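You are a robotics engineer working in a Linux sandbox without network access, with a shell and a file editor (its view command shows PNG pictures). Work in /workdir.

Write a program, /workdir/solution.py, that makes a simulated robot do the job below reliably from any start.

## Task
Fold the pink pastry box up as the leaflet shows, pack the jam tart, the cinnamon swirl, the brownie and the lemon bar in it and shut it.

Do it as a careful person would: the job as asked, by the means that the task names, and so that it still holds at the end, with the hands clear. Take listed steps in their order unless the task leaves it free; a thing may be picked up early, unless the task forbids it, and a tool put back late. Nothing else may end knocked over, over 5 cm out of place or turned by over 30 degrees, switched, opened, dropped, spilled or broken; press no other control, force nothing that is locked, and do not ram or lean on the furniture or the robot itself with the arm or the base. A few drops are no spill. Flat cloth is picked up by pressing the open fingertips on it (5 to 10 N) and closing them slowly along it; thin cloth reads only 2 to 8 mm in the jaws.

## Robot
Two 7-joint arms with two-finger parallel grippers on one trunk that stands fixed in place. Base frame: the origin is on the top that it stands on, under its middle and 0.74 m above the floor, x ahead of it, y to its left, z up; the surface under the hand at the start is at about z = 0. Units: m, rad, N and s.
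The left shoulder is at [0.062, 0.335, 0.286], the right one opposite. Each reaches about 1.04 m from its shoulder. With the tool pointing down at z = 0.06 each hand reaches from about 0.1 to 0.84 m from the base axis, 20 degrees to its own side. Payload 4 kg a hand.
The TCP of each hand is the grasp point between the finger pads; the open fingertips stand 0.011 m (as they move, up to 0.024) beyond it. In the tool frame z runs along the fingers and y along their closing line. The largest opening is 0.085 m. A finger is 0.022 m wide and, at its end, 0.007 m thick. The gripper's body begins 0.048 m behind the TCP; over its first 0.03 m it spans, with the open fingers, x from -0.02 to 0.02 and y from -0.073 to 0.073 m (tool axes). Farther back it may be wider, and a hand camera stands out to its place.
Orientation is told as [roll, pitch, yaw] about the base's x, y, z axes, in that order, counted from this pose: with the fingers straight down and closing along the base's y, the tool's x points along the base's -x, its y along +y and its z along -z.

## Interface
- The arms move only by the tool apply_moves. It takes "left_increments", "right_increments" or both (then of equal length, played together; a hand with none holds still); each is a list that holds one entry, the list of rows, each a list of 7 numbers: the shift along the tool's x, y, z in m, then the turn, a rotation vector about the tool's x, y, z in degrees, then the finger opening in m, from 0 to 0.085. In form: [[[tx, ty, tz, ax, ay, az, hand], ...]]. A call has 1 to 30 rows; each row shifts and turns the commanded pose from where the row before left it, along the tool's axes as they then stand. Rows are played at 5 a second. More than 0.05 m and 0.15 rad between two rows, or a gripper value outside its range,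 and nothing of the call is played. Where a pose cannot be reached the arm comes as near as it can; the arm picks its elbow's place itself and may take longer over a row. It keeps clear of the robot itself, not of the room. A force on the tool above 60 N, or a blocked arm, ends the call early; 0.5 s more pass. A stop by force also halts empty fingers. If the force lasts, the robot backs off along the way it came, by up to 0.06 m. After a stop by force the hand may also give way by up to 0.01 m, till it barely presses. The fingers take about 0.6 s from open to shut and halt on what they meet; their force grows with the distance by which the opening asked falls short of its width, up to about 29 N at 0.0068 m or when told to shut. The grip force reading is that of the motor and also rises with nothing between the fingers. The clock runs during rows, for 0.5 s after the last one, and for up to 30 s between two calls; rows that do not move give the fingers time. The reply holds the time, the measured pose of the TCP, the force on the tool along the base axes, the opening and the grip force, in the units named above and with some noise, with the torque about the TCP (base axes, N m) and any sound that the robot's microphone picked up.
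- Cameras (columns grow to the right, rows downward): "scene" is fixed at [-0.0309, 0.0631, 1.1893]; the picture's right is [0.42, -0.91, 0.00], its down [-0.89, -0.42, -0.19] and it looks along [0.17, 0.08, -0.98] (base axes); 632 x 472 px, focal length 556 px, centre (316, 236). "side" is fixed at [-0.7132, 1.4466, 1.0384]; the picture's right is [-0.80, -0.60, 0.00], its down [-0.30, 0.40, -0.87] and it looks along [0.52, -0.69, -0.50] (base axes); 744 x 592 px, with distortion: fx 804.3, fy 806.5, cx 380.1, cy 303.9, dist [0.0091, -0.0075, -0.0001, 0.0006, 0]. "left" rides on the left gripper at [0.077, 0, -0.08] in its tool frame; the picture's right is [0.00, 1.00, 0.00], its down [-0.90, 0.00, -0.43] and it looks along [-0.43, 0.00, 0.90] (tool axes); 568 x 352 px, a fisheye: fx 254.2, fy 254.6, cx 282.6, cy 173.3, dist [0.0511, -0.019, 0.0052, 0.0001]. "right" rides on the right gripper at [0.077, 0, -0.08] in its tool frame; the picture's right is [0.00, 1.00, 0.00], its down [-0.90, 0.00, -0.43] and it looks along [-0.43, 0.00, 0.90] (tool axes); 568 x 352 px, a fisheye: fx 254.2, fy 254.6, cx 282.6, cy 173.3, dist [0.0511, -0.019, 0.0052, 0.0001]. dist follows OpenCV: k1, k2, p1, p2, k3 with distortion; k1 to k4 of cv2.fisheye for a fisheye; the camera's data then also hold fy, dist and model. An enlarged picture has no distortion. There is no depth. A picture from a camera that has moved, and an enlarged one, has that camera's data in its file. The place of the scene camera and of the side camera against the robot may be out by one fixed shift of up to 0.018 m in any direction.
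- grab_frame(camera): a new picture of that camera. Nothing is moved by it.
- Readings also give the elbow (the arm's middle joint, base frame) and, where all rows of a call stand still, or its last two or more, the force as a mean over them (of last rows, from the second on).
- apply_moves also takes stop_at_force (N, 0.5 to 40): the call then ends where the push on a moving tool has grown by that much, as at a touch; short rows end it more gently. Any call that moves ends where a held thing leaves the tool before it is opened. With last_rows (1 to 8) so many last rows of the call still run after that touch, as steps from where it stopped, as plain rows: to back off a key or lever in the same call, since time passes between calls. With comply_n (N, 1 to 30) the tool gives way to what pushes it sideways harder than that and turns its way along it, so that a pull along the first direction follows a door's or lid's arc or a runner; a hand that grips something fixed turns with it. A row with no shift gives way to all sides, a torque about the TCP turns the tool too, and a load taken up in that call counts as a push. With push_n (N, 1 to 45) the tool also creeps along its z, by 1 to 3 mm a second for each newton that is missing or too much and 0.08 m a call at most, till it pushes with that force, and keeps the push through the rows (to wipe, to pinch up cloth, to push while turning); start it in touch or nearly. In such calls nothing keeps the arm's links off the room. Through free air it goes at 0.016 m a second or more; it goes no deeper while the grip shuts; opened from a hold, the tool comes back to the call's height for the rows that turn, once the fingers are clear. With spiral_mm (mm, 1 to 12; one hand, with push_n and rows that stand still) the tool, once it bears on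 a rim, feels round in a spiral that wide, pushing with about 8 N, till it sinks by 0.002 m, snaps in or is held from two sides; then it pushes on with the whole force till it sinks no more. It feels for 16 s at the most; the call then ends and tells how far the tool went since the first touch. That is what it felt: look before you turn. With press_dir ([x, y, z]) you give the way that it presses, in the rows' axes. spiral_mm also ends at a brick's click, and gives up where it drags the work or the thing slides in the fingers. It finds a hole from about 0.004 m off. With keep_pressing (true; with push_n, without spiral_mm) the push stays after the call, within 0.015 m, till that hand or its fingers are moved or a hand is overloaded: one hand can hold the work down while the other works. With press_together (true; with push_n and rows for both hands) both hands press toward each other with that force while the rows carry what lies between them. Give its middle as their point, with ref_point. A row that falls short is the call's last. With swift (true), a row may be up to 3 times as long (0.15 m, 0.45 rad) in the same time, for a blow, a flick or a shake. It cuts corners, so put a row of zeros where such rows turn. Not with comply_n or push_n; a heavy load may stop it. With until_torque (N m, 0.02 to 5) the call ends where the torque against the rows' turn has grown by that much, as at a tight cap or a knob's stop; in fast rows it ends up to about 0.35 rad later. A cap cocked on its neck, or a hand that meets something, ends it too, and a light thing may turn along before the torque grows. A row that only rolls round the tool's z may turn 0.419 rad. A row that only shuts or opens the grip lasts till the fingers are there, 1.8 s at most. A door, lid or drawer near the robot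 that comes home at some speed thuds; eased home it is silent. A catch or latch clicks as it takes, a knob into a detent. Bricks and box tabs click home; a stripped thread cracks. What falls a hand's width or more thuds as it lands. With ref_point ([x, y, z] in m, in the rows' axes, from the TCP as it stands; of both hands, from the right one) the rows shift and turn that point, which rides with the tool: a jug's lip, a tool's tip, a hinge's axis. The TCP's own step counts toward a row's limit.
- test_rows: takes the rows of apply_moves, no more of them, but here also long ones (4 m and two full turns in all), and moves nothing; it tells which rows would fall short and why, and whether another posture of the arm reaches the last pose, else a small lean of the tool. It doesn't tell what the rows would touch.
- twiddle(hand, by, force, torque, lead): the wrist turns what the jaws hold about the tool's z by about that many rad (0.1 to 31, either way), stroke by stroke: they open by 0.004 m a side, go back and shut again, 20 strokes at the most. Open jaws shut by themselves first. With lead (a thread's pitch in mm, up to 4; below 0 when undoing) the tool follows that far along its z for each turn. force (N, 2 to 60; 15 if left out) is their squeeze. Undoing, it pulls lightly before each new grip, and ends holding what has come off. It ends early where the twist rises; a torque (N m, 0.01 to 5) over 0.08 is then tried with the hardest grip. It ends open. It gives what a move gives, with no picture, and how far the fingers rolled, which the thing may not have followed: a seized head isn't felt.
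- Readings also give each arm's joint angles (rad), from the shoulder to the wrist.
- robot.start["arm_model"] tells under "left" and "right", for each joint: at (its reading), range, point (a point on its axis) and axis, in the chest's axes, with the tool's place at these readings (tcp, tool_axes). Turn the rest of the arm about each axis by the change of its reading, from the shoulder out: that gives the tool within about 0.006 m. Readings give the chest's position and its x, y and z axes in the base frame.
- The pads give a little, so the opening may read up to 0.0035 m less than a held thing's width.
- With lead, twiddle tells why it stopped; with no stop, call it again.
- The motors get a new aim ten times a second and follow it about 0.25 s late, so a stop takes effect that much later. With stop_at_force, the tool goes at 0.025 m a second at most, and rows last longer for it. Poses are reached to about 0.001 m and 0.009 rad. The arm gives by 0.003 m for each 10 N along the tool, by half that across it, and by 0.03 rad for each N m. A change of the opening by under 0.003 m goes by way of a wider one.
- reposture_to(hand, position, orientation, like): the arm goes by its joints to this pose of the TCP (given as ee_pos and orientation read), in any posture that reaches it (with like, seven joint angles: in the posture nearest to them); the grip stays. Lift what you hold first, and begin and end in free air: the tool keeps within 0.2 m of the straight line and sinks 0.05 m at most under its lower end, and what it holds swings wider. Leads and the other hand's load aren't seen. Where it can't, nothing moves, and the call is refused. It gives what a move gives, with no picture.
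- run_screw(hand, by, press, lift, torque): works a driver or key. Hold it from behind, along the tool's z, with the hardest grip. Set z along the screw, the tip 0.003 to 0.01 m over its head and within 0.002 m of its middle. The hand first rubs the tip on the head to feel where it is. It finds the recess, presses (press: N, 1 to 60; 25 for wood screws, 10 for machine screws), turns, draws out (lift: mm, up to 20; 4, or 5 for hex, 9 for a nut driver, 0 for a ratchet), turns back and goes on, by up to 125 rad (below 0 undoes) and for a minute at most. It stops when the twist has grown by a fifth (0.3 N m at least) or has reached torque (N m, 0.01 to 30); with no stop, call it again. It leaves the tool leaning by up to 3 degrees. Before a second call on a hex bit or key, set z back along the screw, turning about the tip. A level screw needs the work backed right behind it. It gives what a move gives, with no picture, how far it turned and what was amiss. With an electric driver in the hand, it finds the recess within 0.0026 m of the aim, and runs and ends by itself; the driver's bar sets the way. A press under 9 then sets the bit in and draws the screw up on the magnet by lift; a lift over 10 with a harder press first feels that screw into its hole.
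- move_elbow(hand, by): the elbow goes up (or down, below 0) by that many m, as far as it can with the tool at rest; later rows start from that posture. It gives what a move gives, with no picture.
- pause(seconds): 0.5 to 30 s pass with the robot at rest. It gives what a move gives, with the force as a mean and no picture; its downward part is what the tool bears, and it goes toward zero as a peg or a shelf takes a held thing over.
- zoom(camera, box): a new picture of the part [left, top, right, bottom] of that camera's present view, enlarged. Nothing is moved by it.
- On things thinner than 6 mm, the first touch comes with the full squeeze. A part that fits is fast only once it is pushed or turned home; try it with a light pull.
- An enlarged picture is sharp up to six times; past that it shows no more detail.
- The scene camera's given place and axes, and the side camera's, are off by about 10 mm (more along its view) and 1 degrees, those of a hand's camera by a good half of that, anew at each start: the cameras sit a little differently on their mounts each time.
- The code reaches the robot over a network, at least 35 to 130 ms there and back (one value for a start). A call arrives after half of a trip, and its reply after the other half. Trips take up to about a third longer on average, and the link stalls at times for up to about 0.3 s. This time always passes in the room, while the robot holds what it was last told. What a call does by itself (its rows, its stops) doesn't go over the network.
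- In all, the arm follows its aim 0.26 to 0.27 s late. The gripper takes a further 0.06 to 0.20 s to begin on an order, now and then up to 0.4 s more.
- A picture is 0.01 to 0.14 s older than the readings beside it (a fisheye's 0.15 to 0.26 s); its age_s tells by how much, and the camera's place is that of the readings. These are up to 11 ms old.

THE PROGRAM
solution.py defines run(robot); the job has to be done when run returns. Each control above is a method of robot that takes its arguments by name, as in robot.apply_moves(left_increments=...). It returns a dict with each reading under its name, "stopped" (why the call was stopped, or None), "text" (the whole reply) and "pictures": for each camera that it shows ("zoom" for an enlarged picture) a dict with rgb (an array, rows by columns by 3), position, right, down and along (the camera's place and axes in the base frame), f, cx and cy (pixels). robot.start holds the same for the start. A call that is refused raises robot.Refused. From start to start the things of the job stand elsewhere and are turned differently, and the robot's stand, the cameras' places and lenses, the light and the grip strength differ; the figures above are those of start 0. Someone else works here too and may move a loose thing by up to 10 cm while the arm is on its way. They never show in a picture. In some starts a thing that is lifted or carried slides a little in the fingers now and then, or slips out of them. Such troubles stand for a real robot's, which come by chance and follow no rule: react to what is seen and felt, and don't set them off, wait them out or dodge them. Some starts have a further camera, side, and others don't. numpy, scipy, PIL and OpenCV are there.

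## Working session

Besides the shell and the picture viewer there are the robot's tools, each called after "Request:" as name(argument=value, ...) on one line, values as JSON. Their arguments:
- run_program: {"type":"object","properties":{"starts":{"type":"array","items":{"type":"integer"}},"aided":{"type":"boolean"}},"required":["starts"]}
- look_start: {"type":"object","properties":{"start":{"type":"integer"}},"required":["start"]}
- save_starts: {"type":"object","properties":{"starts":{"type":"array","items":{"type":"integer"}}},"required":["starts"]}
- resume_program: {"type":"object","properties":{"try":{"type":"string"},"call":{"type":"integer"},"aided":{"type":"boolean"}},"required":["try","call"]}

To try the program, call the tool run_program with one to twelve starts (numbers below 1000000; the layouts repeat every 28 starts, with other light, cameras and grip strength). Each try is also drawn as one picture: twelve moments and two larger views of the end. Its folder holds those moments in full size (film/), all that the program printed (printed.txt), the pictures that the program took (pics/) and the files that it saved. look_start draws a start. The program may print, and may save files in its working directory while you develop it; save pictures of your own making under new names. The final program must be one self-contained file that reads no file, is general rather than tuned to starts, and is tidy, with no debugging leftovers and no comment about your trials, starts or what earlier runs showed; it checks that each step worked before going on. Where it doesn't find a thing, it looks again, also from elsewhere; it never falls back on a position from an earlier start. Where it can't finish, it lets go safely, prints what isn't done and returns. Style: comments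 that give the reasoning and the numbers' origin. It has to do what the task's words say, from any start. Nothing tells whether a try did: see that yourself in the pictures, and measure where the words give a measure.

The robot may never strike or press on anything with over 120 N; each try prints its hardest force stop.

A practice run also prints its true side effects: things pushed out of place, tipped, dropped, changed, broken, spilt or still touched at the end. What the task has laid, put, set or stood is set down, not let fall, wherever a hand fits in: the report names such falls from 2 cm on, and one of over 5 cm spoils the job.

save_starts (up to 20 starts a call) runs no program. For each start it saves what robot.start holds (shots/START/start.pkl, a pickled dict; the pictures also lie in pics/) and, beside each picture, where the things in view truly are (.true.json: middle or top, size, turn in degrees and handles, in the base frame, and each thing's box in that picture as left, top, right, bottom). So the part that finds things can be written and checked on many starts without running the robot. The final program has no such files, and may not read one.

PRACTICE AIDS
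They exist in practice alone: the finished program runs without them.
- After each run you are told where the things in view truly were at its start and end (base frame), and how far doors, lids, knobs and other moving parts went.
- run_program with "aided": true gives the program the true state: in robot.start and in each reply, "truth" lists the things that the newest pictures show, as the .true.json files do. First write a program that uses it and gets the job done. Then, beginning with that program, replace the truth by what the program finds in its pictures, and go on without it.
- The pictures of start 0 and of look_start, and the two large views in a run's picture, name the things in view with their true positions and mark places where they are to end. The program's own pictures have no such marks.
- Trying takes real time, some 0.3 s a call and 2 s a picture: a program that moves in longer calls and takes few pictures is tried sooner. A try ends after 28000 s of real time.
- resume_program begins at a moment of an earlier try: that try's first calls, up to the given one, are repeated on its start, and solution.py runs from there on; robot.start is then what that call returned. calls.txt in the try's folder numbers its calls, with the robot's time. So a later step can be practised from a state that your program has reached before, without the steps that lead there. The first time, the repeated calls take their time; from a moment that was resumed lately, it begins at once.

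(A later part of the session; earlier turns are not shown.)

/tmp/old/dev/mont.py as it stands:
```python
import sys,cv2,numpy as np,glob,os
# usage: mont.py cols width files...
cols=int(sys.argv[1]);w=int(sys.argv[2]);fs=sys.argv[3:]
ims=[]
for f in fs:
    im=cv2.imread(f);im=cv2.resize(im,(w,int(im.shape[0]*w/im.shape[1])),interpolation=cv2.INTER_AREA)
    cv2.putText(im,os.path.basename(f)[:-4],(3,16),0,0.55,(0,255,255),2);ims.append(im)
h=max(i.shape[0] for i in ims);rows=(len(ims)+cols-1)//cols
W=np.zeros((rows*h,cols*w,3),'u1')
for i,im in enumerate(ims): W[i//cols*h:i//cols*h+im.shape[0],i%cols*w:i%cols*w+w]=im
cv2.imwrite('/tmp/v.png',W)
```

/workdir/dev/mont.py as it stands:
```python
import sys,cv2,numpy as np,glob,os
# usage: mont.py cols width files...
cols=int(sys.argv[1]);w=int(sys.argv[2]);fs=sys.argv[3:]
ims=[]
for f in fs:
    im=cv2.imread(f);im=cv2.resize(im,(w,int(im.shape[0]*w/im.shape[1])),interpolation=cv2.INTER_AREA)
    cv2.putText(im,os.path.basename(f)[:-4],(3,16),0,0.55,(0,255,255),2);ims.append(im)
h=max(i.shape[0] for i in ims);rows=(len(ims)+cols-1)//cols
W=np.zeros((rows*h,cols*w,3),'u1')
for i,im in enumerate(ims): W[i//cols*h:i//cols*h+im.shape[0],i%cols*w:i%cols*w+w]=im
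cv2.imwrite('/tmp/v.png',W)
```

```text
truly, parts that move: pink pastry box right lid wing turns from 90 (shut) to 0 (open) degrees: 0 at the start, 0 to 155.7 on the way, 92.3 at the end; pink pastry box right back ear turns from 90 (shut) to 0 (open) degrees: 0 at the start, -7.8 to 151.7 on the way, 89.5 at the end; pink pastry box lid turns from 90 (shut) to 0 (open) degrees: 0 at the start, -0.6 to 92.7 on the way, 92.6 at the end; pink pastry box back wall turns from 90 (shut) to 0 (open) degrees: -0 at the start, -0.2 to 90.5 on the way, 87.8 at the end; pink pastry box lid flap turns from 90 (shut) to 0 (open) degrees: 0 at the start, -1.7 to 118.2 on the way, 87.3 at the end; pink pastry box right side turns from 90 (shut) to 0 (open) degrees: -0 at the start, -0 to 141.6 on the way, 89.5 at the end; pink pastry box left lid wing turns from 90 (shut) to 0 (open) degrees: 0 at the start, 0 to 156 on the way, 92.2 at the end; pink pastry box left back ear turns from 90 (shut) to 0 (open) degrees: 0 at the start, -20.2 to 152.5 on the way, 89.5 at the end
While trying to raise the back wall: the left hand met something.
The box is folded, packed and shut.

start 369: the program ran to its end; ended at 1171 s after 556 calls; force stops 0; side effects: none; picture: runs/080_start369/film.png
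truly, at the start (base frame, m): pink pastry box middle [0.15, 0.088, 0.001], turned -96.0 degrees; jam tart middle [0.218, -0.304, 0.017], turned -82.0 degrees; pink pastry box inside top [0.152, 0.088, 0.002], turned -96.0 degrees; cinnamon swirl middle [0.233, -0.387, 0.017], turned -42.0 degrees; brownie middle [0.311, -0.294, 0.017], turned -74.0 degrees; lemon bar middle [0.324, -0.376, 0.017], turned -162.0 degrees; pink pastry box right lid wing middle [0.327, -0.03, 0.001], turned to 0.0 degrees (shut 90.0, open 0.0); pink pastry box lid flap middle [0.42, 0.059, 0.001], turned to 0.0 degrees (shut 90.0, open 0.0); pink pastry box lid middle [0.334, 0.068, 0.001], turned to 0.0 degrees (shut 90.0, open 0.0); pink pastry box right back ear middle [0.232, -0.029, 0.001], turned to 0.0 degrees (shut 90.0, open 0.0); pink pastry box back wall middle [0.244, 0.078, 0.001], turned to -0.0 degrees (shut 90.0, open 0.0); pink pastry box left lid wing middle [0.348, 0.165, 0.001], turned to 0.0 degrees (shut 90.0, open 0.0); pink pastry box right side middle [0.139, -0.02, 0.001], turned to -0.0 degrees (shut 90.0, open 0.0); pink pastry box left back ear middle [0.255, 0.185, 0.001], turned to 0.0 degrees (shut 90.0, open 0.0); pink pastry box left side middle [0.162, 0.195, 0.001], turned to -0.0 degrees (shut 90.0, open 0.0); serving slate middle [0.271, -0.34, 0.004], turned -82.0 degrees
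truly, at the end (base frame, m): pink pastry box middle [0.176, 0.111, 0.001], turned -103.0 degrees; jam tart middle [0.198, 0.066, 0.011], turned -68.0 degrees; pink pastry box inside top [0.177, 0.111, 0.002], turned -103.0 degrees; cinnamon swirl middle [0.208, 0.121, 0.011], turned 32.0 degrees; brownie middle [0.168, 0.148, 0.011], turned -122.0 degrees; lemon bar middle [0.152, 0.091, 0.011], turned -127.0 degrees; pink pastry box wall top middle [0.112, 0.126, 0.055], turned to 88.8 degrees (shut 90.0, open 0.0); pink pastry box lid middle [0.181, 0.11, 0.055], turned to 92.2 degrees (shut 90.0, open 0.0); pink pastry box right lid wing middle [0.161, 0.036, 0.034], turned to 91.8 degrees (shut 90.0, open 0.0); pink pastry box right side middle [0.157, 0.032, 0.028], turned to 89.5 degrees (shut 90.0, open 0.0); pink pastry box right front ear middle [0.101, 0.075, 0.028], turned to 89.6 degrees (shut 90.0, open 0.0); pink pastry box lid flap middle [0.119, 0.125, 0.032], turned to 87.6 degrees (shut 90.0, open 0.0); pink pastry box inner wall middle [0.115, 0.125, 0.029], turned to 90.4 degrees (shut 90.0, open 0.0); pink pastry box front wall middle [0.11, 0.127, 0.028], turned to 89.5 degrees (shut 90.0, open 0.0); pink pastry box right back ear middle [0.227, 0.046, 0.028], turned to 89.5 degrees (shut 90.0, open 0.0); pink pastry box back wall middle [0.242, 0.096, 0.028], turned to 87.8 degrees (shut 90.0, open 0.0)
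truly, parts that move: pink pastry box right lid wing turns from 90 (shut) to 0 (open) degrees: 0 at the start, 0 to 156.4 on the way, 91.8 at the end; pink pastry box lid flap turns from 90 (shut) to 0 (open) degrees: 0 at the start, -1.9 to 119.1 on the way, 87.6 at the end; pink pastry box lid turns from 90 (shut) to 0 (open) degrees: 0 at the start, -0.8 to 92.6 on the way, 92.2 at the end; pink pastry box right back ear turns from 90 (shut) to 0 (open) degrees: 0 at the start, -24.6 to 153 on the way, 89.5 at the end; pink pastry box back wall turns from 90 (shut) to 0 (open) degrees: -0 at the start, -0.5 to 90.5 on the way, 87.8 at the end; pink pastry box left lid wing turns from 90 (shut) to 0 (open) degrees: 0 at the start, 0 to 149.8 on the way, 88.5 at the end; pink pastry box right side turns from 90 (shut) to 0 (open) degrees: -0 at the start, -0 to 147.9 on the way, 89.5 at the end; pink pastry box left back ear turns from 90 (shut) to 0 (open) degrees: 0 at the start, -14.6 to 153.3 on the way, 89.6 at the end
The box is folded, packed and shut.

start 370: the program ran to its end; ended at 1261 s after 592 calls; force stops 0; side effects: none; picture: runs/080_start370/film.png
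truly, at the start (base frame, m): pink pastry box middle [0.214, -0.008, 0.001], turned -92.0 degrees; jam tart middle [0.354, -0.253, 0.018], turned 130.0 degrees; pink pastry box inside top [0.215, -0.008, 0.002], turned -92.0 degrees; cinnamon swirl middle [0.297, -0.191, 0.019], turned 170.0 degrees; brownie middle [0.28, -0.311, 0.018], turned 138.0 degrees; lemon bar middle [0.225, -0.249, 0.018], turned 50.0 degrees; pink pastry box lid middle [0.399, -0.016, 0.001], turned to 0.0 degrees (shut 90.0, open 0.0); pink pastry box back wall middle [0.308, -0.012, 0.001], turned to 0.0 degrees (shut 90.0, open 0.0); pink pastry box right lid wing middle [0.398, -0.114, 0.001], turned to -0.0 degrees (shut 90.0, open 0.0); pink pastry box lid flap middle [0.485, -0.02, 0.001], turned to 0.0 degrees (shut 90.0, open 0.0); pink pastry box right back ear middle [0.303, -0.12, 0.001], turned to -0.0 degrees (shut 90.0, open 0.0); pink pastry box left lid wing middle [0.406, 0.082, 0.001], turned to 0.0 degrees (shut 90.0, open 0.0); pink pastry box left back ear middle [0.312, 0.095, 0.001], turned to 0.0 degrees (shut 90.0, open 0.0); pink pastry box right side middle [0.21, -0.116, 0.001], turned to -0.1 degrees (shut 90.0, open 0.0); pink pastry box left side middle [0.219, 0.1, 0.001], turned to -0.0 degrees (shut 90.0, open 0.0); serving slate middle [0.29, -0.251, 0.005], turned 130.0 degrees
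truly, at the end (base frame, m): pink pastry box middle [0.172, 0.111, 0.001], turned -102.0 degrees; jam tart middle [0.193, 0.068, 0.011], turned -74.0 degrees; pink pastry box inside top [0.173, 0.11, 0.002], turned -102.0 degrees; cinnamon swirl middle [0.206, 0.122, 0.011], turned -16.0 degrees; brownie middle [0.165, 0.151, 0.011], turned 57.0 degrees; lemon bar middle [0.149, 0.089, 0.011], turned 54.0 degrees; pink pastry box wall top middle [0.108, 0.125, 0.055], turned to 90.4 degrees (shut 90.0, open 0.0); pink pastry box front wall middle [0.106, 0.125, 0.028], turned to 89.5 degrees (shut 90.0, open 0.0); pink pastry box lid flap middle [0.114, 0.123, 0.031], turned to 87.0 degrees (shut 90.0, open 0.0); pink pastry box inner wall middle [0.111, 0.124, 0.028], turned to 88.8 degrees (shut 90.0, open 0.0); pink pastry box lid middle [0.177, 0.109, 0.054], turned to 92.9 degrees (shut 90.0, open 0.0); pink pastry box right front ear middle [0.097, 0.074, 0.028], turned to 89.6 degrees (shut 90.0, open 0.0); pink pastry box left front ear middle [0.12, 0.175, 0.028], turned to 89.6 degrees (shut 90.0, open 0.0); pink pastry box left lid wing middle [0.191, 0.186, 0.034], turned to 90.0 degrees (shut 90.0, open 0.0); pink pastry box left back ear middle [0.246, 0.148, 0.028], turned to 89.5 degrees (shut 90.0, open 0.0); pink pastry box left side middle [0.189, 0.19, 0.028], turned to 89.6 degrees (shut 90.0, open 0.0)
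truly, parts that move: pink pastry box lid turns from 90 (shut) to 0 (open) degrees: 0 at the start, -0.6 to 93.1 on the way, 92.9 at the end; pink pastry box back wall turns from 90 (shut) to 0 (open) degrees: 0 at the start, -0.1 to 90.5 on the way, 87.8 at the end; pink pastry box right lid wing turns from 90 (shut) to 0 (open) degrees: -0 at the start, -0 to 156.5 on the way, 92.8 at the end; pink pastry box lid flap turns from 90 (shut) to 0 (open) degrees: 0 at the start, -1.6 to 118.9 on the way, 87 at the end; pink pastry box right back ear turns from 90 (shut) to 0 (open) degrees: -0 at the start, -20.7 to 151.9 on the way, 89.5 at the end; pink pastry box left lid wing turns from 90 (shut) to 0 (open) degrees: 0 at the start, 0 to 152.6 on the way, 90 at the end; pink pastry box left back ear turns from 90 (shut) to 0 (open) degrees: 0 at the start, -12.9 to 150.1 on the way, 89.5 at the end; pink pastry box right side turns from 90 (shut) to 0 (open) degrees: -0.1 at the start, -0.1 to 146.6 on the way, 90.1 at the end
While trying to free the blank: the slate still lies on the blank.
The box is folded, packed and shut.

start 377: the program ran to its end; ended at 1204 s after 558 calls; force stops 0; side effects: none; picture: runs/080_start377/film.png
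truly, at the start (base frame, m): pink pastry box middle [0.289, 0.04, 0.001], turned -66.0 degrees; jam tart middle [0.324, -0.26, 0.017], turned 139.0 degrees; pink pastry box inside top [0.29, 0.041, 0.002], turned -66.0 degrees; cinnamon swirl middle [0.258, -0.208, 0.017], turned 179.0 degrees; brownie middle [0.261, -0.33, 0.017], turned 147.0 degrees; lemon bar middle [0.197, -0.277, 0.017], turned 59.0 degrees; pink pastry box right lid wing middle [0.5, 0.027, 0.001], turned to 0.0 degrees (shut 90.0, open 0.0); pink pastry box right back ear middle [0.418, -0.02, 0.001], turned to 0.0 degrees (shut 90.0, open 0.0); pink pastry box lid middle [0.458, 0.115, 0.001], turned to 0.0 degrees (shut 90.0, open 0.0); pink pastry box lid flap middle [0.536, 0.15, 0.001], turned to 0.0 degrees (shut 90.0, open 0.0); pink pastry box back wall middle [0.375, 0.078, 0.001], turned to -0.0 degrees (shut 90.0, open 0.0); pink pastry box right side middle [0.333, -0.059, 0.001], turned to -0.0 degrees (shut 90.0, open 0.0); pink pastry box left lid wing middle [0.421, 0.206, 0.001], turned to 0.0 degrees (shut 90.0, open 0.0); pink pastry box left back ear middle [0.33, 0.176, 0.001], turned to 0.0 degrees (shut 90.0, open 0.0); pink pastry box right front ear middle [0.247, -0.097, 0.001], turned to -0.0 degrees (shut 90.0, open 0.0)
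truly, at the end (base frame, m): pink pastry box middle [0.192, 0.114, 0.001], turned -94.0 degrees; jam tart middle [0.22, 0.073, 0.011], turned -99.0 degrees; pink pastry box inside top [0.193, 0.114, 0.002], turned -94.0 degrees; cinnamon swirl middle [0.225, 0.129, 0.011], turned 1.0 degrees; brownie middle [0.183, 0.147, 0.011], turned 68.0 degrees; lemon bar middle [0.17, 0.088, 0.011], turned 62.0 degrees; pink pastry box wall top middle [0.127, 0.119, 0.055], turned to 89.9 degrees (shut 90.0, open 0.0); pink pastry box front wall middle [0.125, 0.119, 0.028], turned to 89.5 degrees (shut 90.0, open 0.0); pink pastry box inner wall middle [0.13, 0.118, 0.028], turned to 89.3 degrees (shut 90.0, open 0.0); pink pastry box lid flap middle [0.134, 0.118, 0.029], turned to 86.3 degrees (shut 90.0, open 0.0); pink pastry box lid middle [0.198, 0.113, 0.053], turned to 93.6 degrees (shut 90.0, open 0.0); pink pastry box left front ear middle [0.131, 0.17, 0.028], turned to 89.6 degrees (shut 90.0, open 0.0); pink pastry box right front ear middle [0.124, 0.067, 0.028], turned to 89.6 degrees (shut 90.0, open 0.0); pink pastry box left lid wing middle [0.201, 0.191, 0.033], turned to 90.7 degrees (shut 90.0, open 0.0); pink pastry box back wall middle [0.26, 0.109, 0.028], turned to 87.9 degrees (shut 90.0, open 0.0); pink pastry box left side middle [0.198, 0.195, 0.028], turned to 89.8 degrees (shut 90.0, open 0.0)
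truly, parts that move: pink pastry box right lid wing turns from 90 (shut) to 0 (open) degrees: 0 at the start, 0 to 156.2 on the way, 92.4 at the end; pink pastry box right back ear turns from 90 (shut) to 0 (open) degrees: 0 at the start, -11.6 to 153.2 on the way, 89.5 at the end; pink pastry box lid turns from 90 (shut) to 0 (open) degrees: 0 at the start, -0.6 to 93.7 on the way, 93.6 at the end; pink pastry box lid flap turns from 90 (shut) to 0 (open) degrees: 0 at the start, -1.8 to 118.9 on the way, 86.3 at the end; pink pastry box back wall turns from 90 (shut) to 0 (open) degrees: -0 at the start, -0.1 to 90.5 on the way, 87.9 at the end; pink pastry box right side turns from 90 (shut) to 0 (open) degrees: -0 at the start, -0 to 143.5 on the way, 89.8 at the end; pink pastry box left lid wing turns from 90 (shut) to 0 (open) degrees: 0 at the start, 0 to 153.6 on the way, 90.7 at the end; pink pastry box left back ear turns from 90 (shut) to 0 (open) degrees: 0 at the start, -20.1 to 147.4 on the way, 89.5 at the end
While trying to fold in the front ears: the left arm fell short.
The box is folded, packed and shut.
```

```bash
cd /workdir; grep -n test_rows runs/080_start368/calls.txt | tr '\n' ';'; echo; awk 'NR>=255 && NR<=315' runs/080_start368/calls.txt | tr '\n' ';'; fs=""; for s in 360 361 362 363 364 365 366 367 368 369 370 377; do f=$(ls runs/080_start$s/pics/*.png | tail -1); cp $f /tmp/e_$s.png; fs="$fs /tmp/e_$s.png"; done; for s in 360 363 366 368; do f=$(ls runs/080_start$s/pics/*.png | tail -6 | head -1); cp $f /tmp/p_$s.png; fs="$fs /tmp/p_$s.png"; done; python3 dev/mont.py 4 450 $fs
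```

```text
34:34 73.3 s test_rows;81:81 177.9 s test_rows;112:112 257.2 s test_rows;143:143 331.8 s test_rows;163:163 375.4 s test_rows;195:195 458.0 s test_rows;249:249 562.7 s test_rows;269:269 606.8 s test_rows;302:302 692.6 s test_rows;330:330 745.3 s test_rows;350:350 778.1 s test_rows;385:385 843.1 s test_rows;414:414 912.8 s test_rows;442:442 973.8 s test_rows;531:531 1145.0 s test_rows;
255 586.8 s apply_moves;256 588.4 s apply_moves;257 590.6 s apply_moves;258 590.7 s grab_frame;259 594.9 s apply_moves;260 596.1 s apply_moves;261 599.6 s apply_moves;262 599.7 s grab_frame;263 599.8 s grab_frame;264 601.4 s apply_moves;265 604.5 s apply_moves;266 606.3 s apply_moves;267 606.4 s grab_frame;268 606.5 s grab_frame;269 606.8 s test_rows;270 608.2 s apply_moves;271 610.8 s apply_moves;272 617.6 s apply_moves;273 626.2 s pause;274 629.4 s apply_moves;275 630.9 s apply_moves;276 632.5 s apply_moves;277 636.3 s apply_moves;278 636.4 s grab_frame;279 646.4 s apply_moves;280 649.8 s apply_moves;281 649.9 s grab_frame;282 651.4 s apply_moves;283 654.0 s apply_moves;284 655.2 s apply_moves;285 661.4 s apply_moves;286 662.6 s apply_moves;287 664.1 s apply_moves;288 664.2 s grab_frame;289 668.1 s apply_moves;290 670.1 s reposture_to;291 676.7 s apply_moves;292 679.7 s apply_moves;293 681.4 s move_elbow;294 685.4 s apply_moves;295 685.5 s grab_frame;296 685.6 s grab_frame;297 687.2 s apply_moves;298 690.4 s apply_moves;299 692.2 s apply_moves;300 692.2 s grab_frame;301 692.3 s grab_frame;302 692.6 s test_rows;303 694.0 s apply_moves;304 697.4 s apply_moves;305 698.7 s apply_moves;306 700.8 s apply_moves;307 701.9 s apply_moves;308 704.1 s apply_moves;309 706.9 s apply_moves;310 709.7 s apply_moves;311 711.1 s apply_moves;312 712.3 s apply_moves;313 716.4 s apply_moves;314 720.0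 s pause;315 722.3 s apply_moves;
```

View /tmp/v.png

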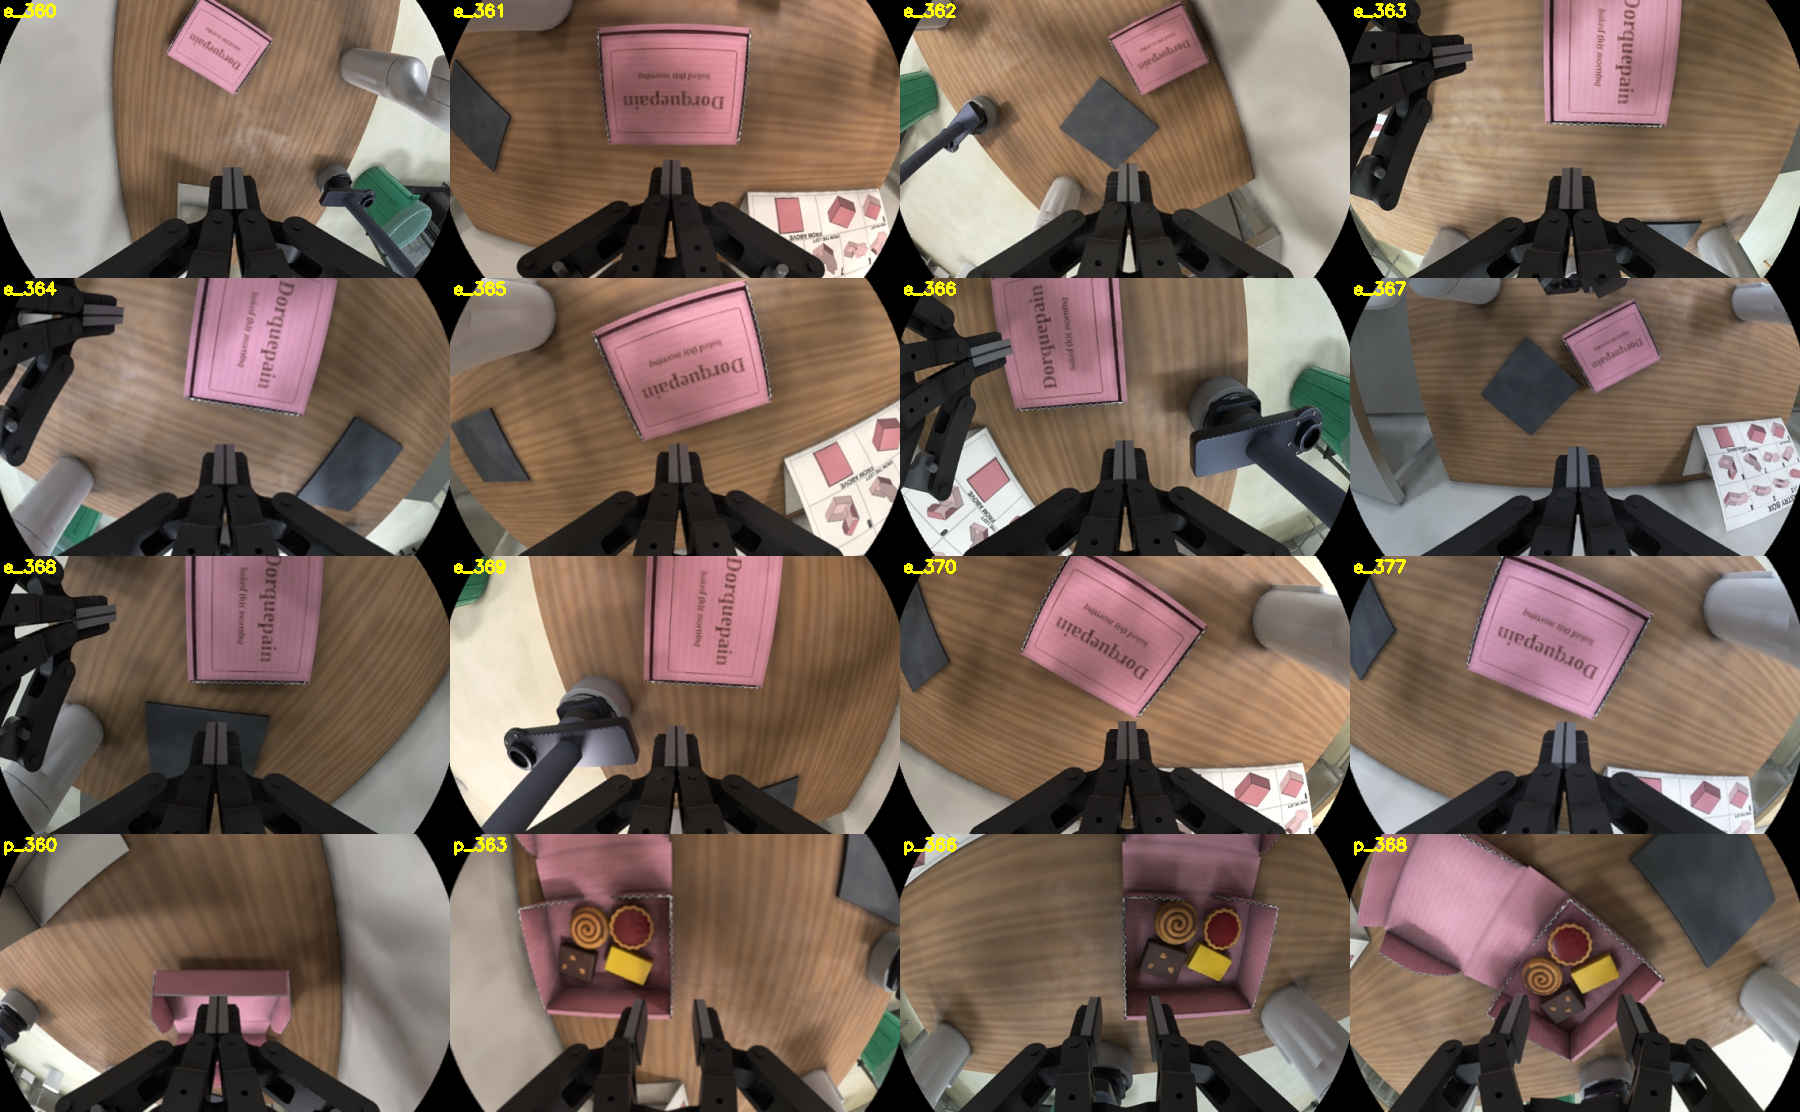

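```bash
cd /workdir && awk 'NR>=325 && NR<=338' runs/080_start368/calls.txt | tr '\n' ';'; echo; cat dev/hooks.py | head -70; cat dev/rb_stats.py; ls -la runs/07[3-6]*/printed.txt | awk '{print $5,$9}' | tr '\n' ' '; python3 dev/mont.py 4 450 $(ls runs/080_start360/pics/*.png | tail -10 | head -4) $(ls runs/080_start363/pics/*.png | tail -26 | head -20)
```

```text
325 739.9 s apply_moves;326 743.1 s apply_moves;327 744.9 s apply_moves;328 744.9 s grab_frame;329 745.0 s grab_frame;330 745.3 s test_rows;331 746.7 s apply_moves;332 750.3 s apply_moves;333 752.7 s apply_moves;334 754.0 s apply_moves;335 755.6 s apply_moves;336 757.2 s apply_moves;337 761.2 s apply_moves;338 761.3 s grab_frame;


# ============================ development hooks (never part of the final program)
import pickle as _pk, time as _tm, traceback as _tb, os as _os
np.set_printoptions(precision=1, suppress=True, linewidth=220)
_LOG = open("log.txt", "w")
_T0 = _tm.time()
TRUTH = {}
_print = print
FRESH = set()
_S = {"clock": 0, "n": 0}
_SHORT = dict(zip(NAMES, "b Rs Ls Rfe Lfe F T I Rbe Lbe B L Rw Lw Fl".split()))
_TN = {"right wing": "right lid wing", "left wing": "left lid wing", "flap": "lid flap"}
USE_TRUTH = globals().get("USE_TRUTH", False)
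TRIES = globals().get("TRIES")
if TRIES:
    Job.TRIES = TRIES
STOP_AFTER = globals().get("STOP_AFTER")


def log(*a):
    _print(f"[{_S['clock']:.0f} #{_S['n']}]", *a, file=_LOG, flush=True)


def print_(*a, _p=print):
    log("PRINT", *a)


def _take(r):
    _S["clock"] = r.get("clock", _S["clock"])
    if r.get("truth"):
        FRESH.clear()
    for t in r.get("truth") or []:
        TRUTH[t["name"]] = t
        FRESH.add(t["name"])


def true_state():
    b = TRUTH.get("pink pastry box")
    if not b:
        return None
    ang = [b["tilt"]] + [TRUTH.get("pink pastry box " + _TN.get(n, n), {}).get("now", 0) for n in NAMES[1:]]
    return np.array([b["centre"][0] * 1000, b["centre"][1] * 1000, b["yaw"]]), np.array(ang, float)


def angs(a, skip=(0, 90)):
    return " ".join(f"{_SHORT[n]}={x:.0f}" for n, x in zip(NAMES, a) if min(abs(x - s) for s in skip) > 1.6)


_call = Link.call


_VER = open("verbose.txt", "w")
_JOINTS = open("joints.pkl", "wb")


def call(self, control, **kw):
    r = _call(self, control, **kw)
    _S["n"] += 1
    _take(r)
    if control == "test_rows":
        if "every row" not in r["text"]:
            log("   TEST", r["text"][:400].replace("\n", " | "))
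        return r
    for l in r.get("text", "").split("\n"):
        if any(w in l for w in ("out of reach", "passed its limit", "blocked", "left the", "slip", "heard")) and not l.startswith("truth") and control != "move_elbow":
            log("   TXT", l[:230])
    job = _S.get("job")
    if control != "grab_frame" and job:
        t = true_state() or (job.box.place, job.box.angles)
exec(open('dev/plan_at.py').read()); exec(open('dev/kin.py').read())
import re
rb = [f for w, fs in leaflet_steps() for f in fs if type(f) is RaiseBack][0]
r=Bot();r.start=pickle.load(open('/workdir/shots/1/start.pkl','rb'));job=Job(r)
arms={a.side[0]:a for a in job.arms}
for d in sorted(glob.glob('runs/05[3-9]_start*')+glob.glob('runs/049_start*')+glob.glob('runs/0[6-9]*_start*')):
    if len(sys.argv) > 1 and d[5:8] < sys.argv[1]: continue
    try: L=open(d+'/log.txt').read().split('\n'); R=readings(d[5:]); V=open(d+'/verbose.txt').read().split('\n')
    except OSError: continue
    ch=[(int(re.search(r'#(\d+)',l)[1]),l) for l in L if 'choose' in l]
    for (n,l),(n2,_) in zip(ch,ch[1:]+[(10**6,'')]):
        m=re.search(r'choose back wall (\w) \[([^\]]*)\] hold \[([^\]]*)\] \[([^\]]*)\] -> stay',l)
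        if not m: continue
        pins=[int(v.split()[0][1:]) for v in V if ' pin ' in v and n<int(v.split()[0][1:])<n2]
        if not pins: continue
        w=arms[m[1]]; h=arms['l' if m[1]=='r' else 'r']
        face=float(m[2].split()[0]); hold=np.array(m[3].split(),float); place=np.array(m[4].split(),float)
        rd=R[pins[-1]]
        refused=[x for x in L if 'TEST' in x and n<int(re.search(r'#(\d+)',x)[1])<=n2]
        path=in_base(rb.paths[int(face==180)],place)
        hp=np.array([*1000*np.array(rd[h.side+'_ee_pos']),hold[2]+place[2],hold[3],0])
        B=w.balls(path); Hi=h.balls(hp); Ha=h.balls(hp,1000*np.array(rd[h.side+'_elbow']))
        def g(H):
            D=length(B[:,:,None]-H)-RADII[:,None]-RADII
            D=D[4:7]
            i=np.unravel_index(D.argmin(),D.shape); DL=D.copy(); DL[:,HAND,HAND]=999; j=np.unravel_index(DL.argmin(),D.shape)
            return f"{D.min():4.0f}{tuple(map(int,i))} links {DL.min():4.0f}{tuple(map(int,j))}"
        we=1000*np.array(rd[w.side+'_elbow'])-w.balls(changed(path[0],Z,1000*rd[w.side+'_ee_pos'][2]))[ELBOW]
        print(d[5:].replace('start',''),m[1],int(face),hold,place,g(Hi),'|',g(Ha),'we',we,'REFUSED '+re.search(r'by ([\d.]+)',refused[0])[1] if refused else '')
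0 runs/073_start312/printed.txt 0 runs/074_start312/printed.txt 0 runs/075_start307/printed.txt 0 runs/075_start312/printed.txt 0 runs/075_start313/printed.txt 0 runs/075_start317/printed.txt 0 runs/075_start325/printed.txt 0 runs/075_start330/printed.txt 0 runs/076_start307/printed.txt 0 runs/076_start313/printed.txt 0 runs/076_start317/printed.txt 0 runs/076_start328/printed.txt 0 runs/076_start330/printed.txt 
```

View /tmp/v.png

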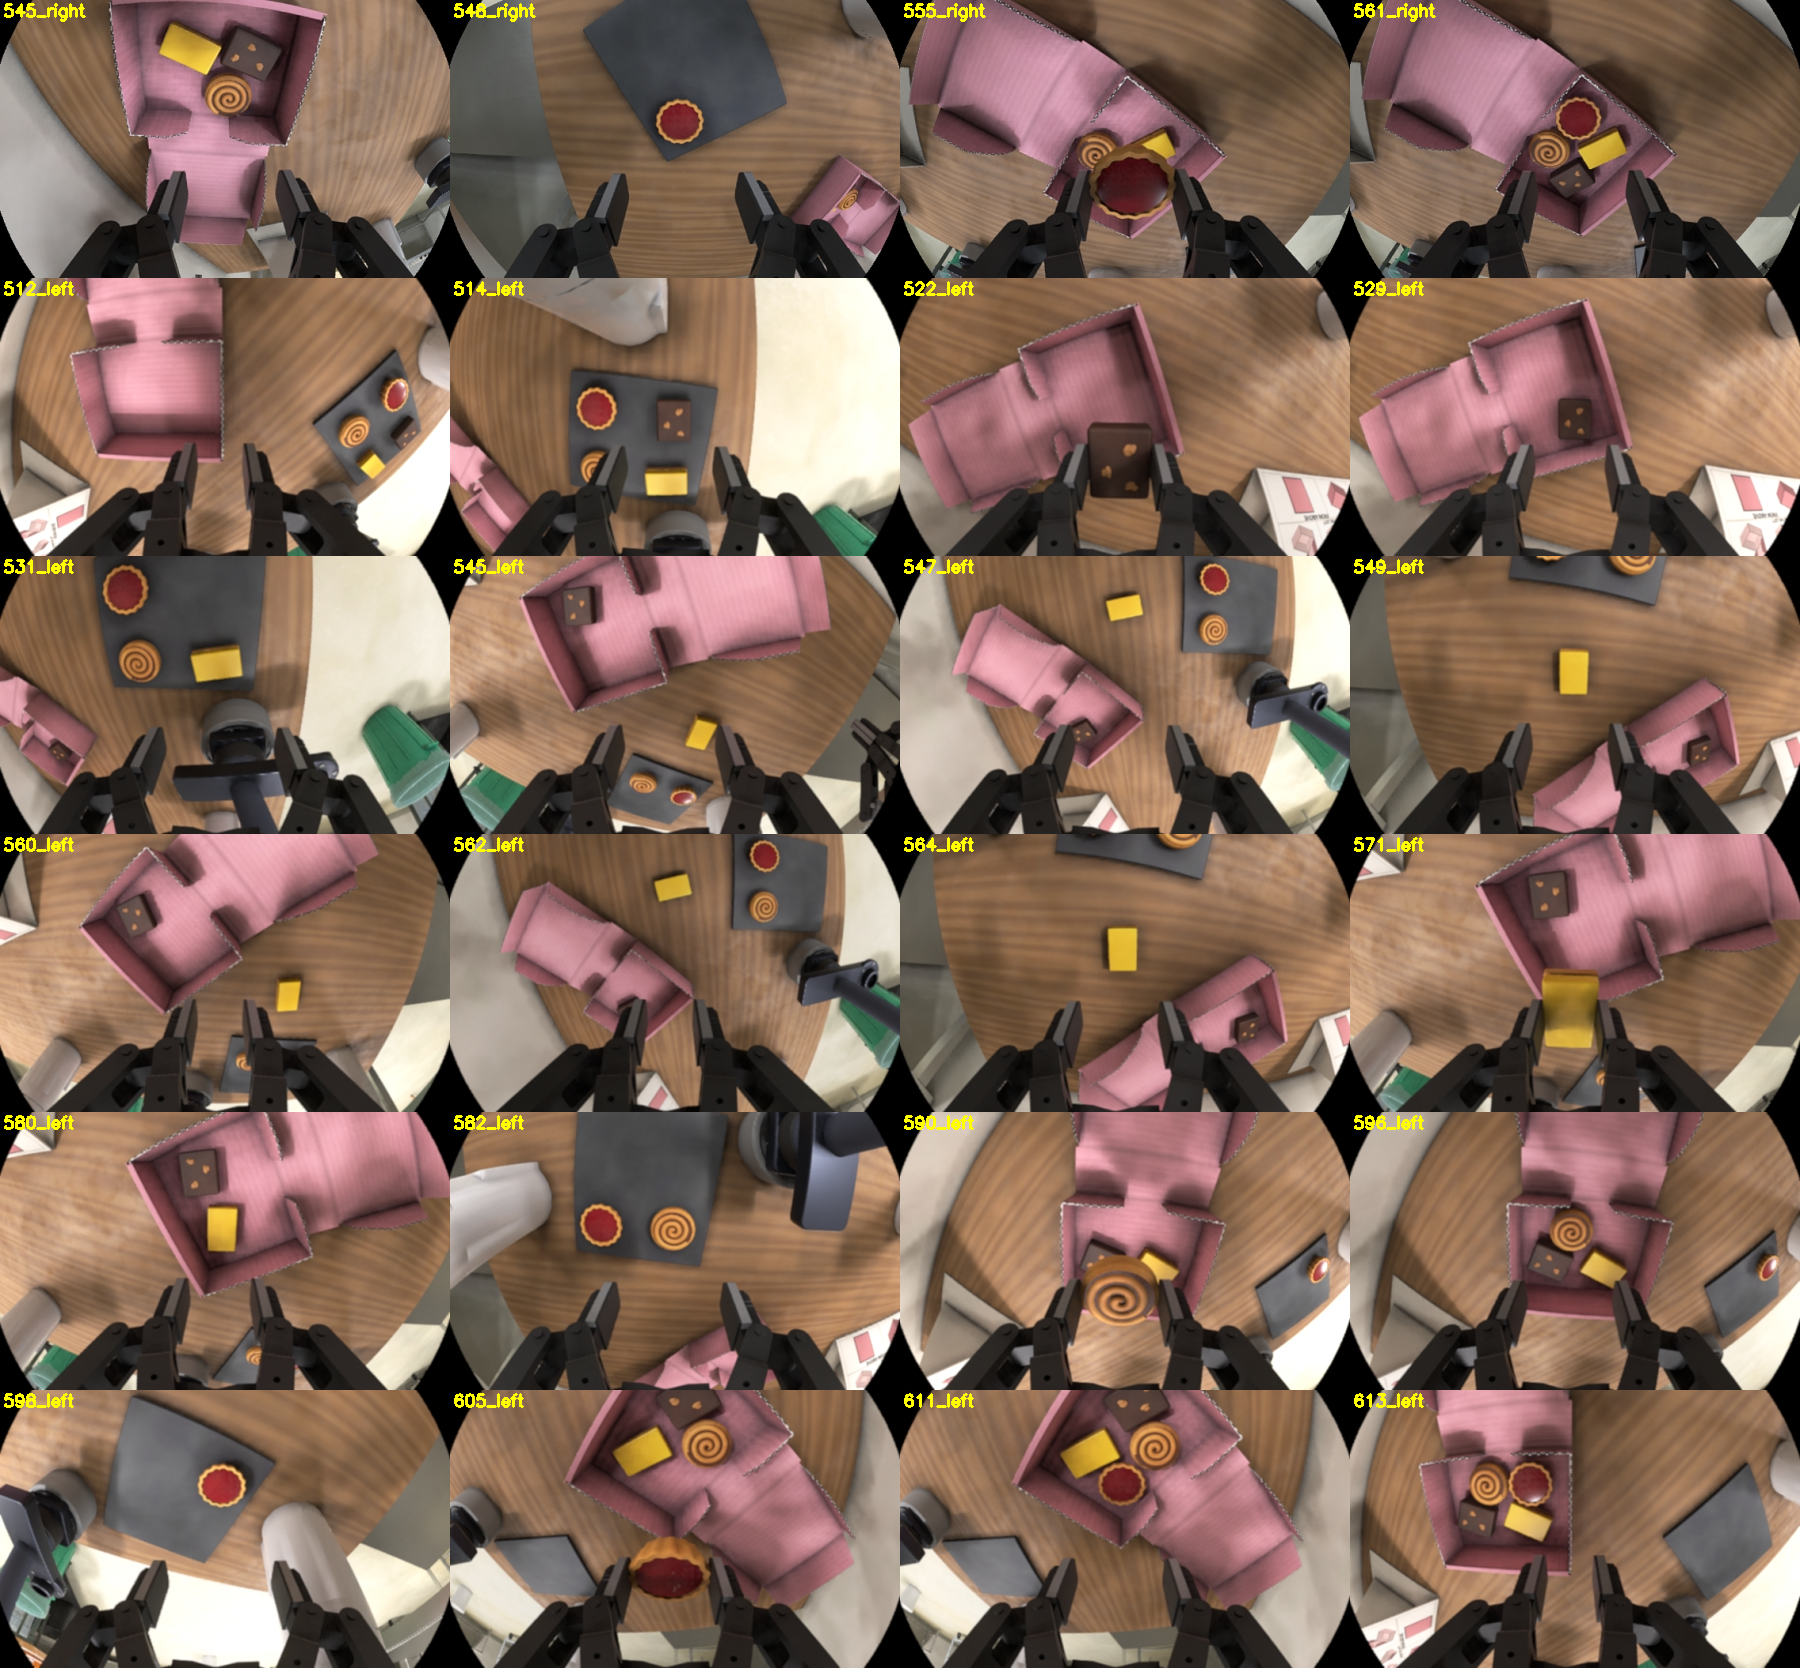

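```bash
cd /workdir && sed -n 70,100p dev/hooks.py; cat dev/kin.py | head -30; ls runs/*/verbose.txt | wc -l; grep -l "passed its limit" runs/*/log.txt; f=runs/076_start313; grep -n "choose back wall" $f/log.txt; n=$(grep "choose back wall" $f/log.txt | tail -1 | sed 's/.*#\([0-9]*\).*/\1/'); awk -v n=$n '{k=substr($1,2)+0; if (k>n && k<n+32) print}' $f/verbose.txt | cut -c1-260
```

```text
        t = true_state() or (job.box.place, job.box.angles)
        _pk.dump((_S["n"], {k: r[k] for k in r if k.startswith(("left_", "right_"))}), _JOINTS)
        _JOINTS.flush()
        for arm in job.arms:
            if f"{arm.side}_increments" in kw or kw.get("hand") == arm.side or (control == "pause" and arm is _S.get("last")):
                _S["last"] = arm
                ax = Rotation.from_euler("xyz", arm.read("orientation")).as_matrix() * [-1, 1, -1]
                tip = 1000 * arm.read("ee_pos") + ax[:, 2] * overhang(arm.jaws())
                _print(f"#{_S['n']} {_S['clock']:.0f}", _tb.extract_stack()[-4].name[:9], arm.side[0], local(tip, t[0]), "F", turned(arm.read("force"), -t[0][2]),
                       f"g {arm.jaws():.1f}/{float(arm.read('gripper_force')):.0f}",
                       angs(t[1]) if t[1].round().tolist() != _S.get("ang") else "", "STOP" if r["stopped"] else "",
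                       "|", (1000 * arm.read("ee_pos")).round().astype(int), "q", np.degrees(arm.read("joint angles")).round().astype(int), file=_VER, flush=True)
                _S["ang"] = t[1].round().tolist()
    for name, t in TRUTH.items():
        if name in FRESH and ("pink" not in name or name == "pink pastry box") and "centre" in t:
            c, old = np.array(t["centre"]) * 1000, _S.get("pos " + name)
            held = job and (any(a.load for a in job.arms) or (name == "pink pastry box" and any(f.name in ("carry", "drag") for f in _tb.extract_stack()[-8:])))
            if old is not None and length((c - old)[:2]) > 8 and not held:
                log("   MOVED", name, old, "->", c, t.get("yaw"), t.get("tilt"))
            _S["pos " + name] = c
    return r


Link.call = call
_view = Job.view
RECORDS = open("records.pkl", "wb")


def view(self, arm):
    v = _view(self, arm)
    p = dict(v.picture)
# exec: joint points of the real arms from readings
import pickle, numpy as np
from scipy.spatial.transform import Rotation as _R
_M = pickle.load(open('/workdir/shots/1/start.pkl','rb'))['arm_model']
def joint_points(side, q, chest=(0,0,285.8)):
    m = _M[side]
    pts = 1000*np.array(m['point'] + [m['tcp']]); axes = np.array(m['axis'], float); tool = np.array(m['tool_axes'], float)
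    for i in range(7):
        r = _R.from_rotvec(axes[i]/np.linalg.norm(axes[i])*(q[i]-m['at'][i]))
        pts[i+1:] = pts[i] + r.apply(pts[i+1:]-pts[i]); axes[i+1:] = r.apply(axes[i+1:]) if i < 6 else axes[i+1:]; tool = r.apply(tool)
    return pts + chest, axes, tool
def readings(run):
    out = {}
    with open(f'/workdir/runs/{run}/joints.pkl','rb') as f:
        try:
            while True:
                n, r = pickle.load(f); out[n] = r
        except EOFError: pass
    return out
103
runs/020_start4/log.txt
runs/034_start1/log.txt
runs/034_start15/log.txt
runs/034_start9/log.txt
runs/038_start4/log.txt
runs/064_start248/log.txt
#1 2 rise l [145.  317.2 309. ] F [-0.6  0.1  0.3] g 85.2/0   | [450 -89 320] q [ 50  38   8  50  -5  92 136]
#2 3 rise r [591.6 417.7 309.3] F [-0.3 -1.1 -0.6] g 84.9/0   | [ 504 -544  320] q [  -2   28   40   72  -18   86 -140]
#3 4 new r [591.6 417.8 309.3] F [-0.  -0.6  0.6] g 84.9/0   | [ 504 -544  320] q [  -9   27   29   72  -13   85 -144]
#4 7 travel r [401.9 172.7 356.1] F [-0.1 -0.6 -0.3] g 0.0/23   | [ 280 -330  380] q [  12  -13    8  104    2   89 -113]
#6 10 travel l [-33.4 108.6 354.5] F [-0.6  0.6  0.7] g 0.1/23   | [262 110 378] q [ 54  -2   6  96   0  87 122]
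#8 14 travel r [290.3 282.3 355.9] F [-0.7 -0.2  0.8] g 0.0/24   | [ 400 -230  380] q [ 22   6   6  87  -1  87 -16]
#10 18 travel r [491.7 182.1 355.5] F [-0.2 -0.6  0. ] g 0.0/24   | [ 280 -420  380] q [ 17 -13  30 103   6  89 112]
#12 24 travel l [-37.8 246.9 357.8] F [ 0.7 -0.7 -0.2] g 0.1/22   | [400 100 382] q [ 52  14  25  78  -6  90 -28]
#14 28 travel l [-76.8 142.4 356.5] F [-0.9 -0.2  0. ] g 0.1/22   | [300 149 380] q [  61   -3   23   96    1   87 -128]
#16 38 travel l [-380.4  112.2  435.3] F [ 0.4 -0.6  0. ] g 0.1/22   | [302 455 459] q [  47  -14   56   84   12  103 -136]
#17 42 park l [-380.6  112.   435.3] F [-0.2 -0.3 -0.7] g 0.1/23   | [301 455 459] q [ -28   -5    0   83    0  102 -119]
#18 46 travel r [  1.   40.6 123.9] F [ 0.9 -0.7 -0.1] g 0.0/23   | [190  83 148] q [ 57  29 -22 102  14  51  -2]
#19 47 stand_on_ r [-1.6 42.  15.7] F [0.4 0.1 0.5] g 0.0/24   | [192  85  40] q [ 60  41 -17 107  20  35  -6]
#20 50 touch_dow r [-0.7 40.6  1.7] F [ 0.1 -0.3  0.8] g 0.0/19  STOP | [192  84  26] q [ 61  42 -17 108  21  33  -7]
#21 52 stand_on_ r [-0.7 40.6  1.4] F [ 3.2 -0.6 10.4] g 0.0/19   | [192  84  25] q [ 61  42 -16 108  21  33  -7]
#22 57 bring_box r [20.1 68.1  1.6] F [-2.4 -5.8 12.7] g 0.0/23   | [335 -33  26] q [ 34  40 -19 114  25  29  14]
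#23 59 rise r [ 21.6  69.  170.6] F [ 0.5 -0.5  0.2] g 0.0/23   | [335 -34 195] q [ 25  23 -30 104  13  57  25]
#25 64 travel r [ 59.6   1.2 126.5] F [ 1.3 -0.  -0.6] g 0.0/24   | [268 -71 150] q [ 37  17  -3 122 -16  42 -78]
#26 68 travel l [-151.4    2.5  126.6] F [ 0.1 -0.7 -0.8] g 0.1/22   | [281 143 151] q [  10   15  -36  127   13   42 -140]
#29 70 sink r [57.3  1.6 72.1] F [-0.1 -0.1 -0.1] g 0.0/23   | [269 -69  96] q [ 36  24  -5 126 -19  32 -73]
#30 73 sink r [58.8  0.1  8.9] F [-0.8 -0.3 -0.5] g 0.0/24   | [267 -70  32] q [ 33  34  -9 129 -23  19 -68]
#31 75 pin r [58.1  0.4  3.6] F [ 1.2 -1.4 14.1] g 0.0/19   | [268 -70  27] q [ 33  35  -9 129 -23  17 -68]
```

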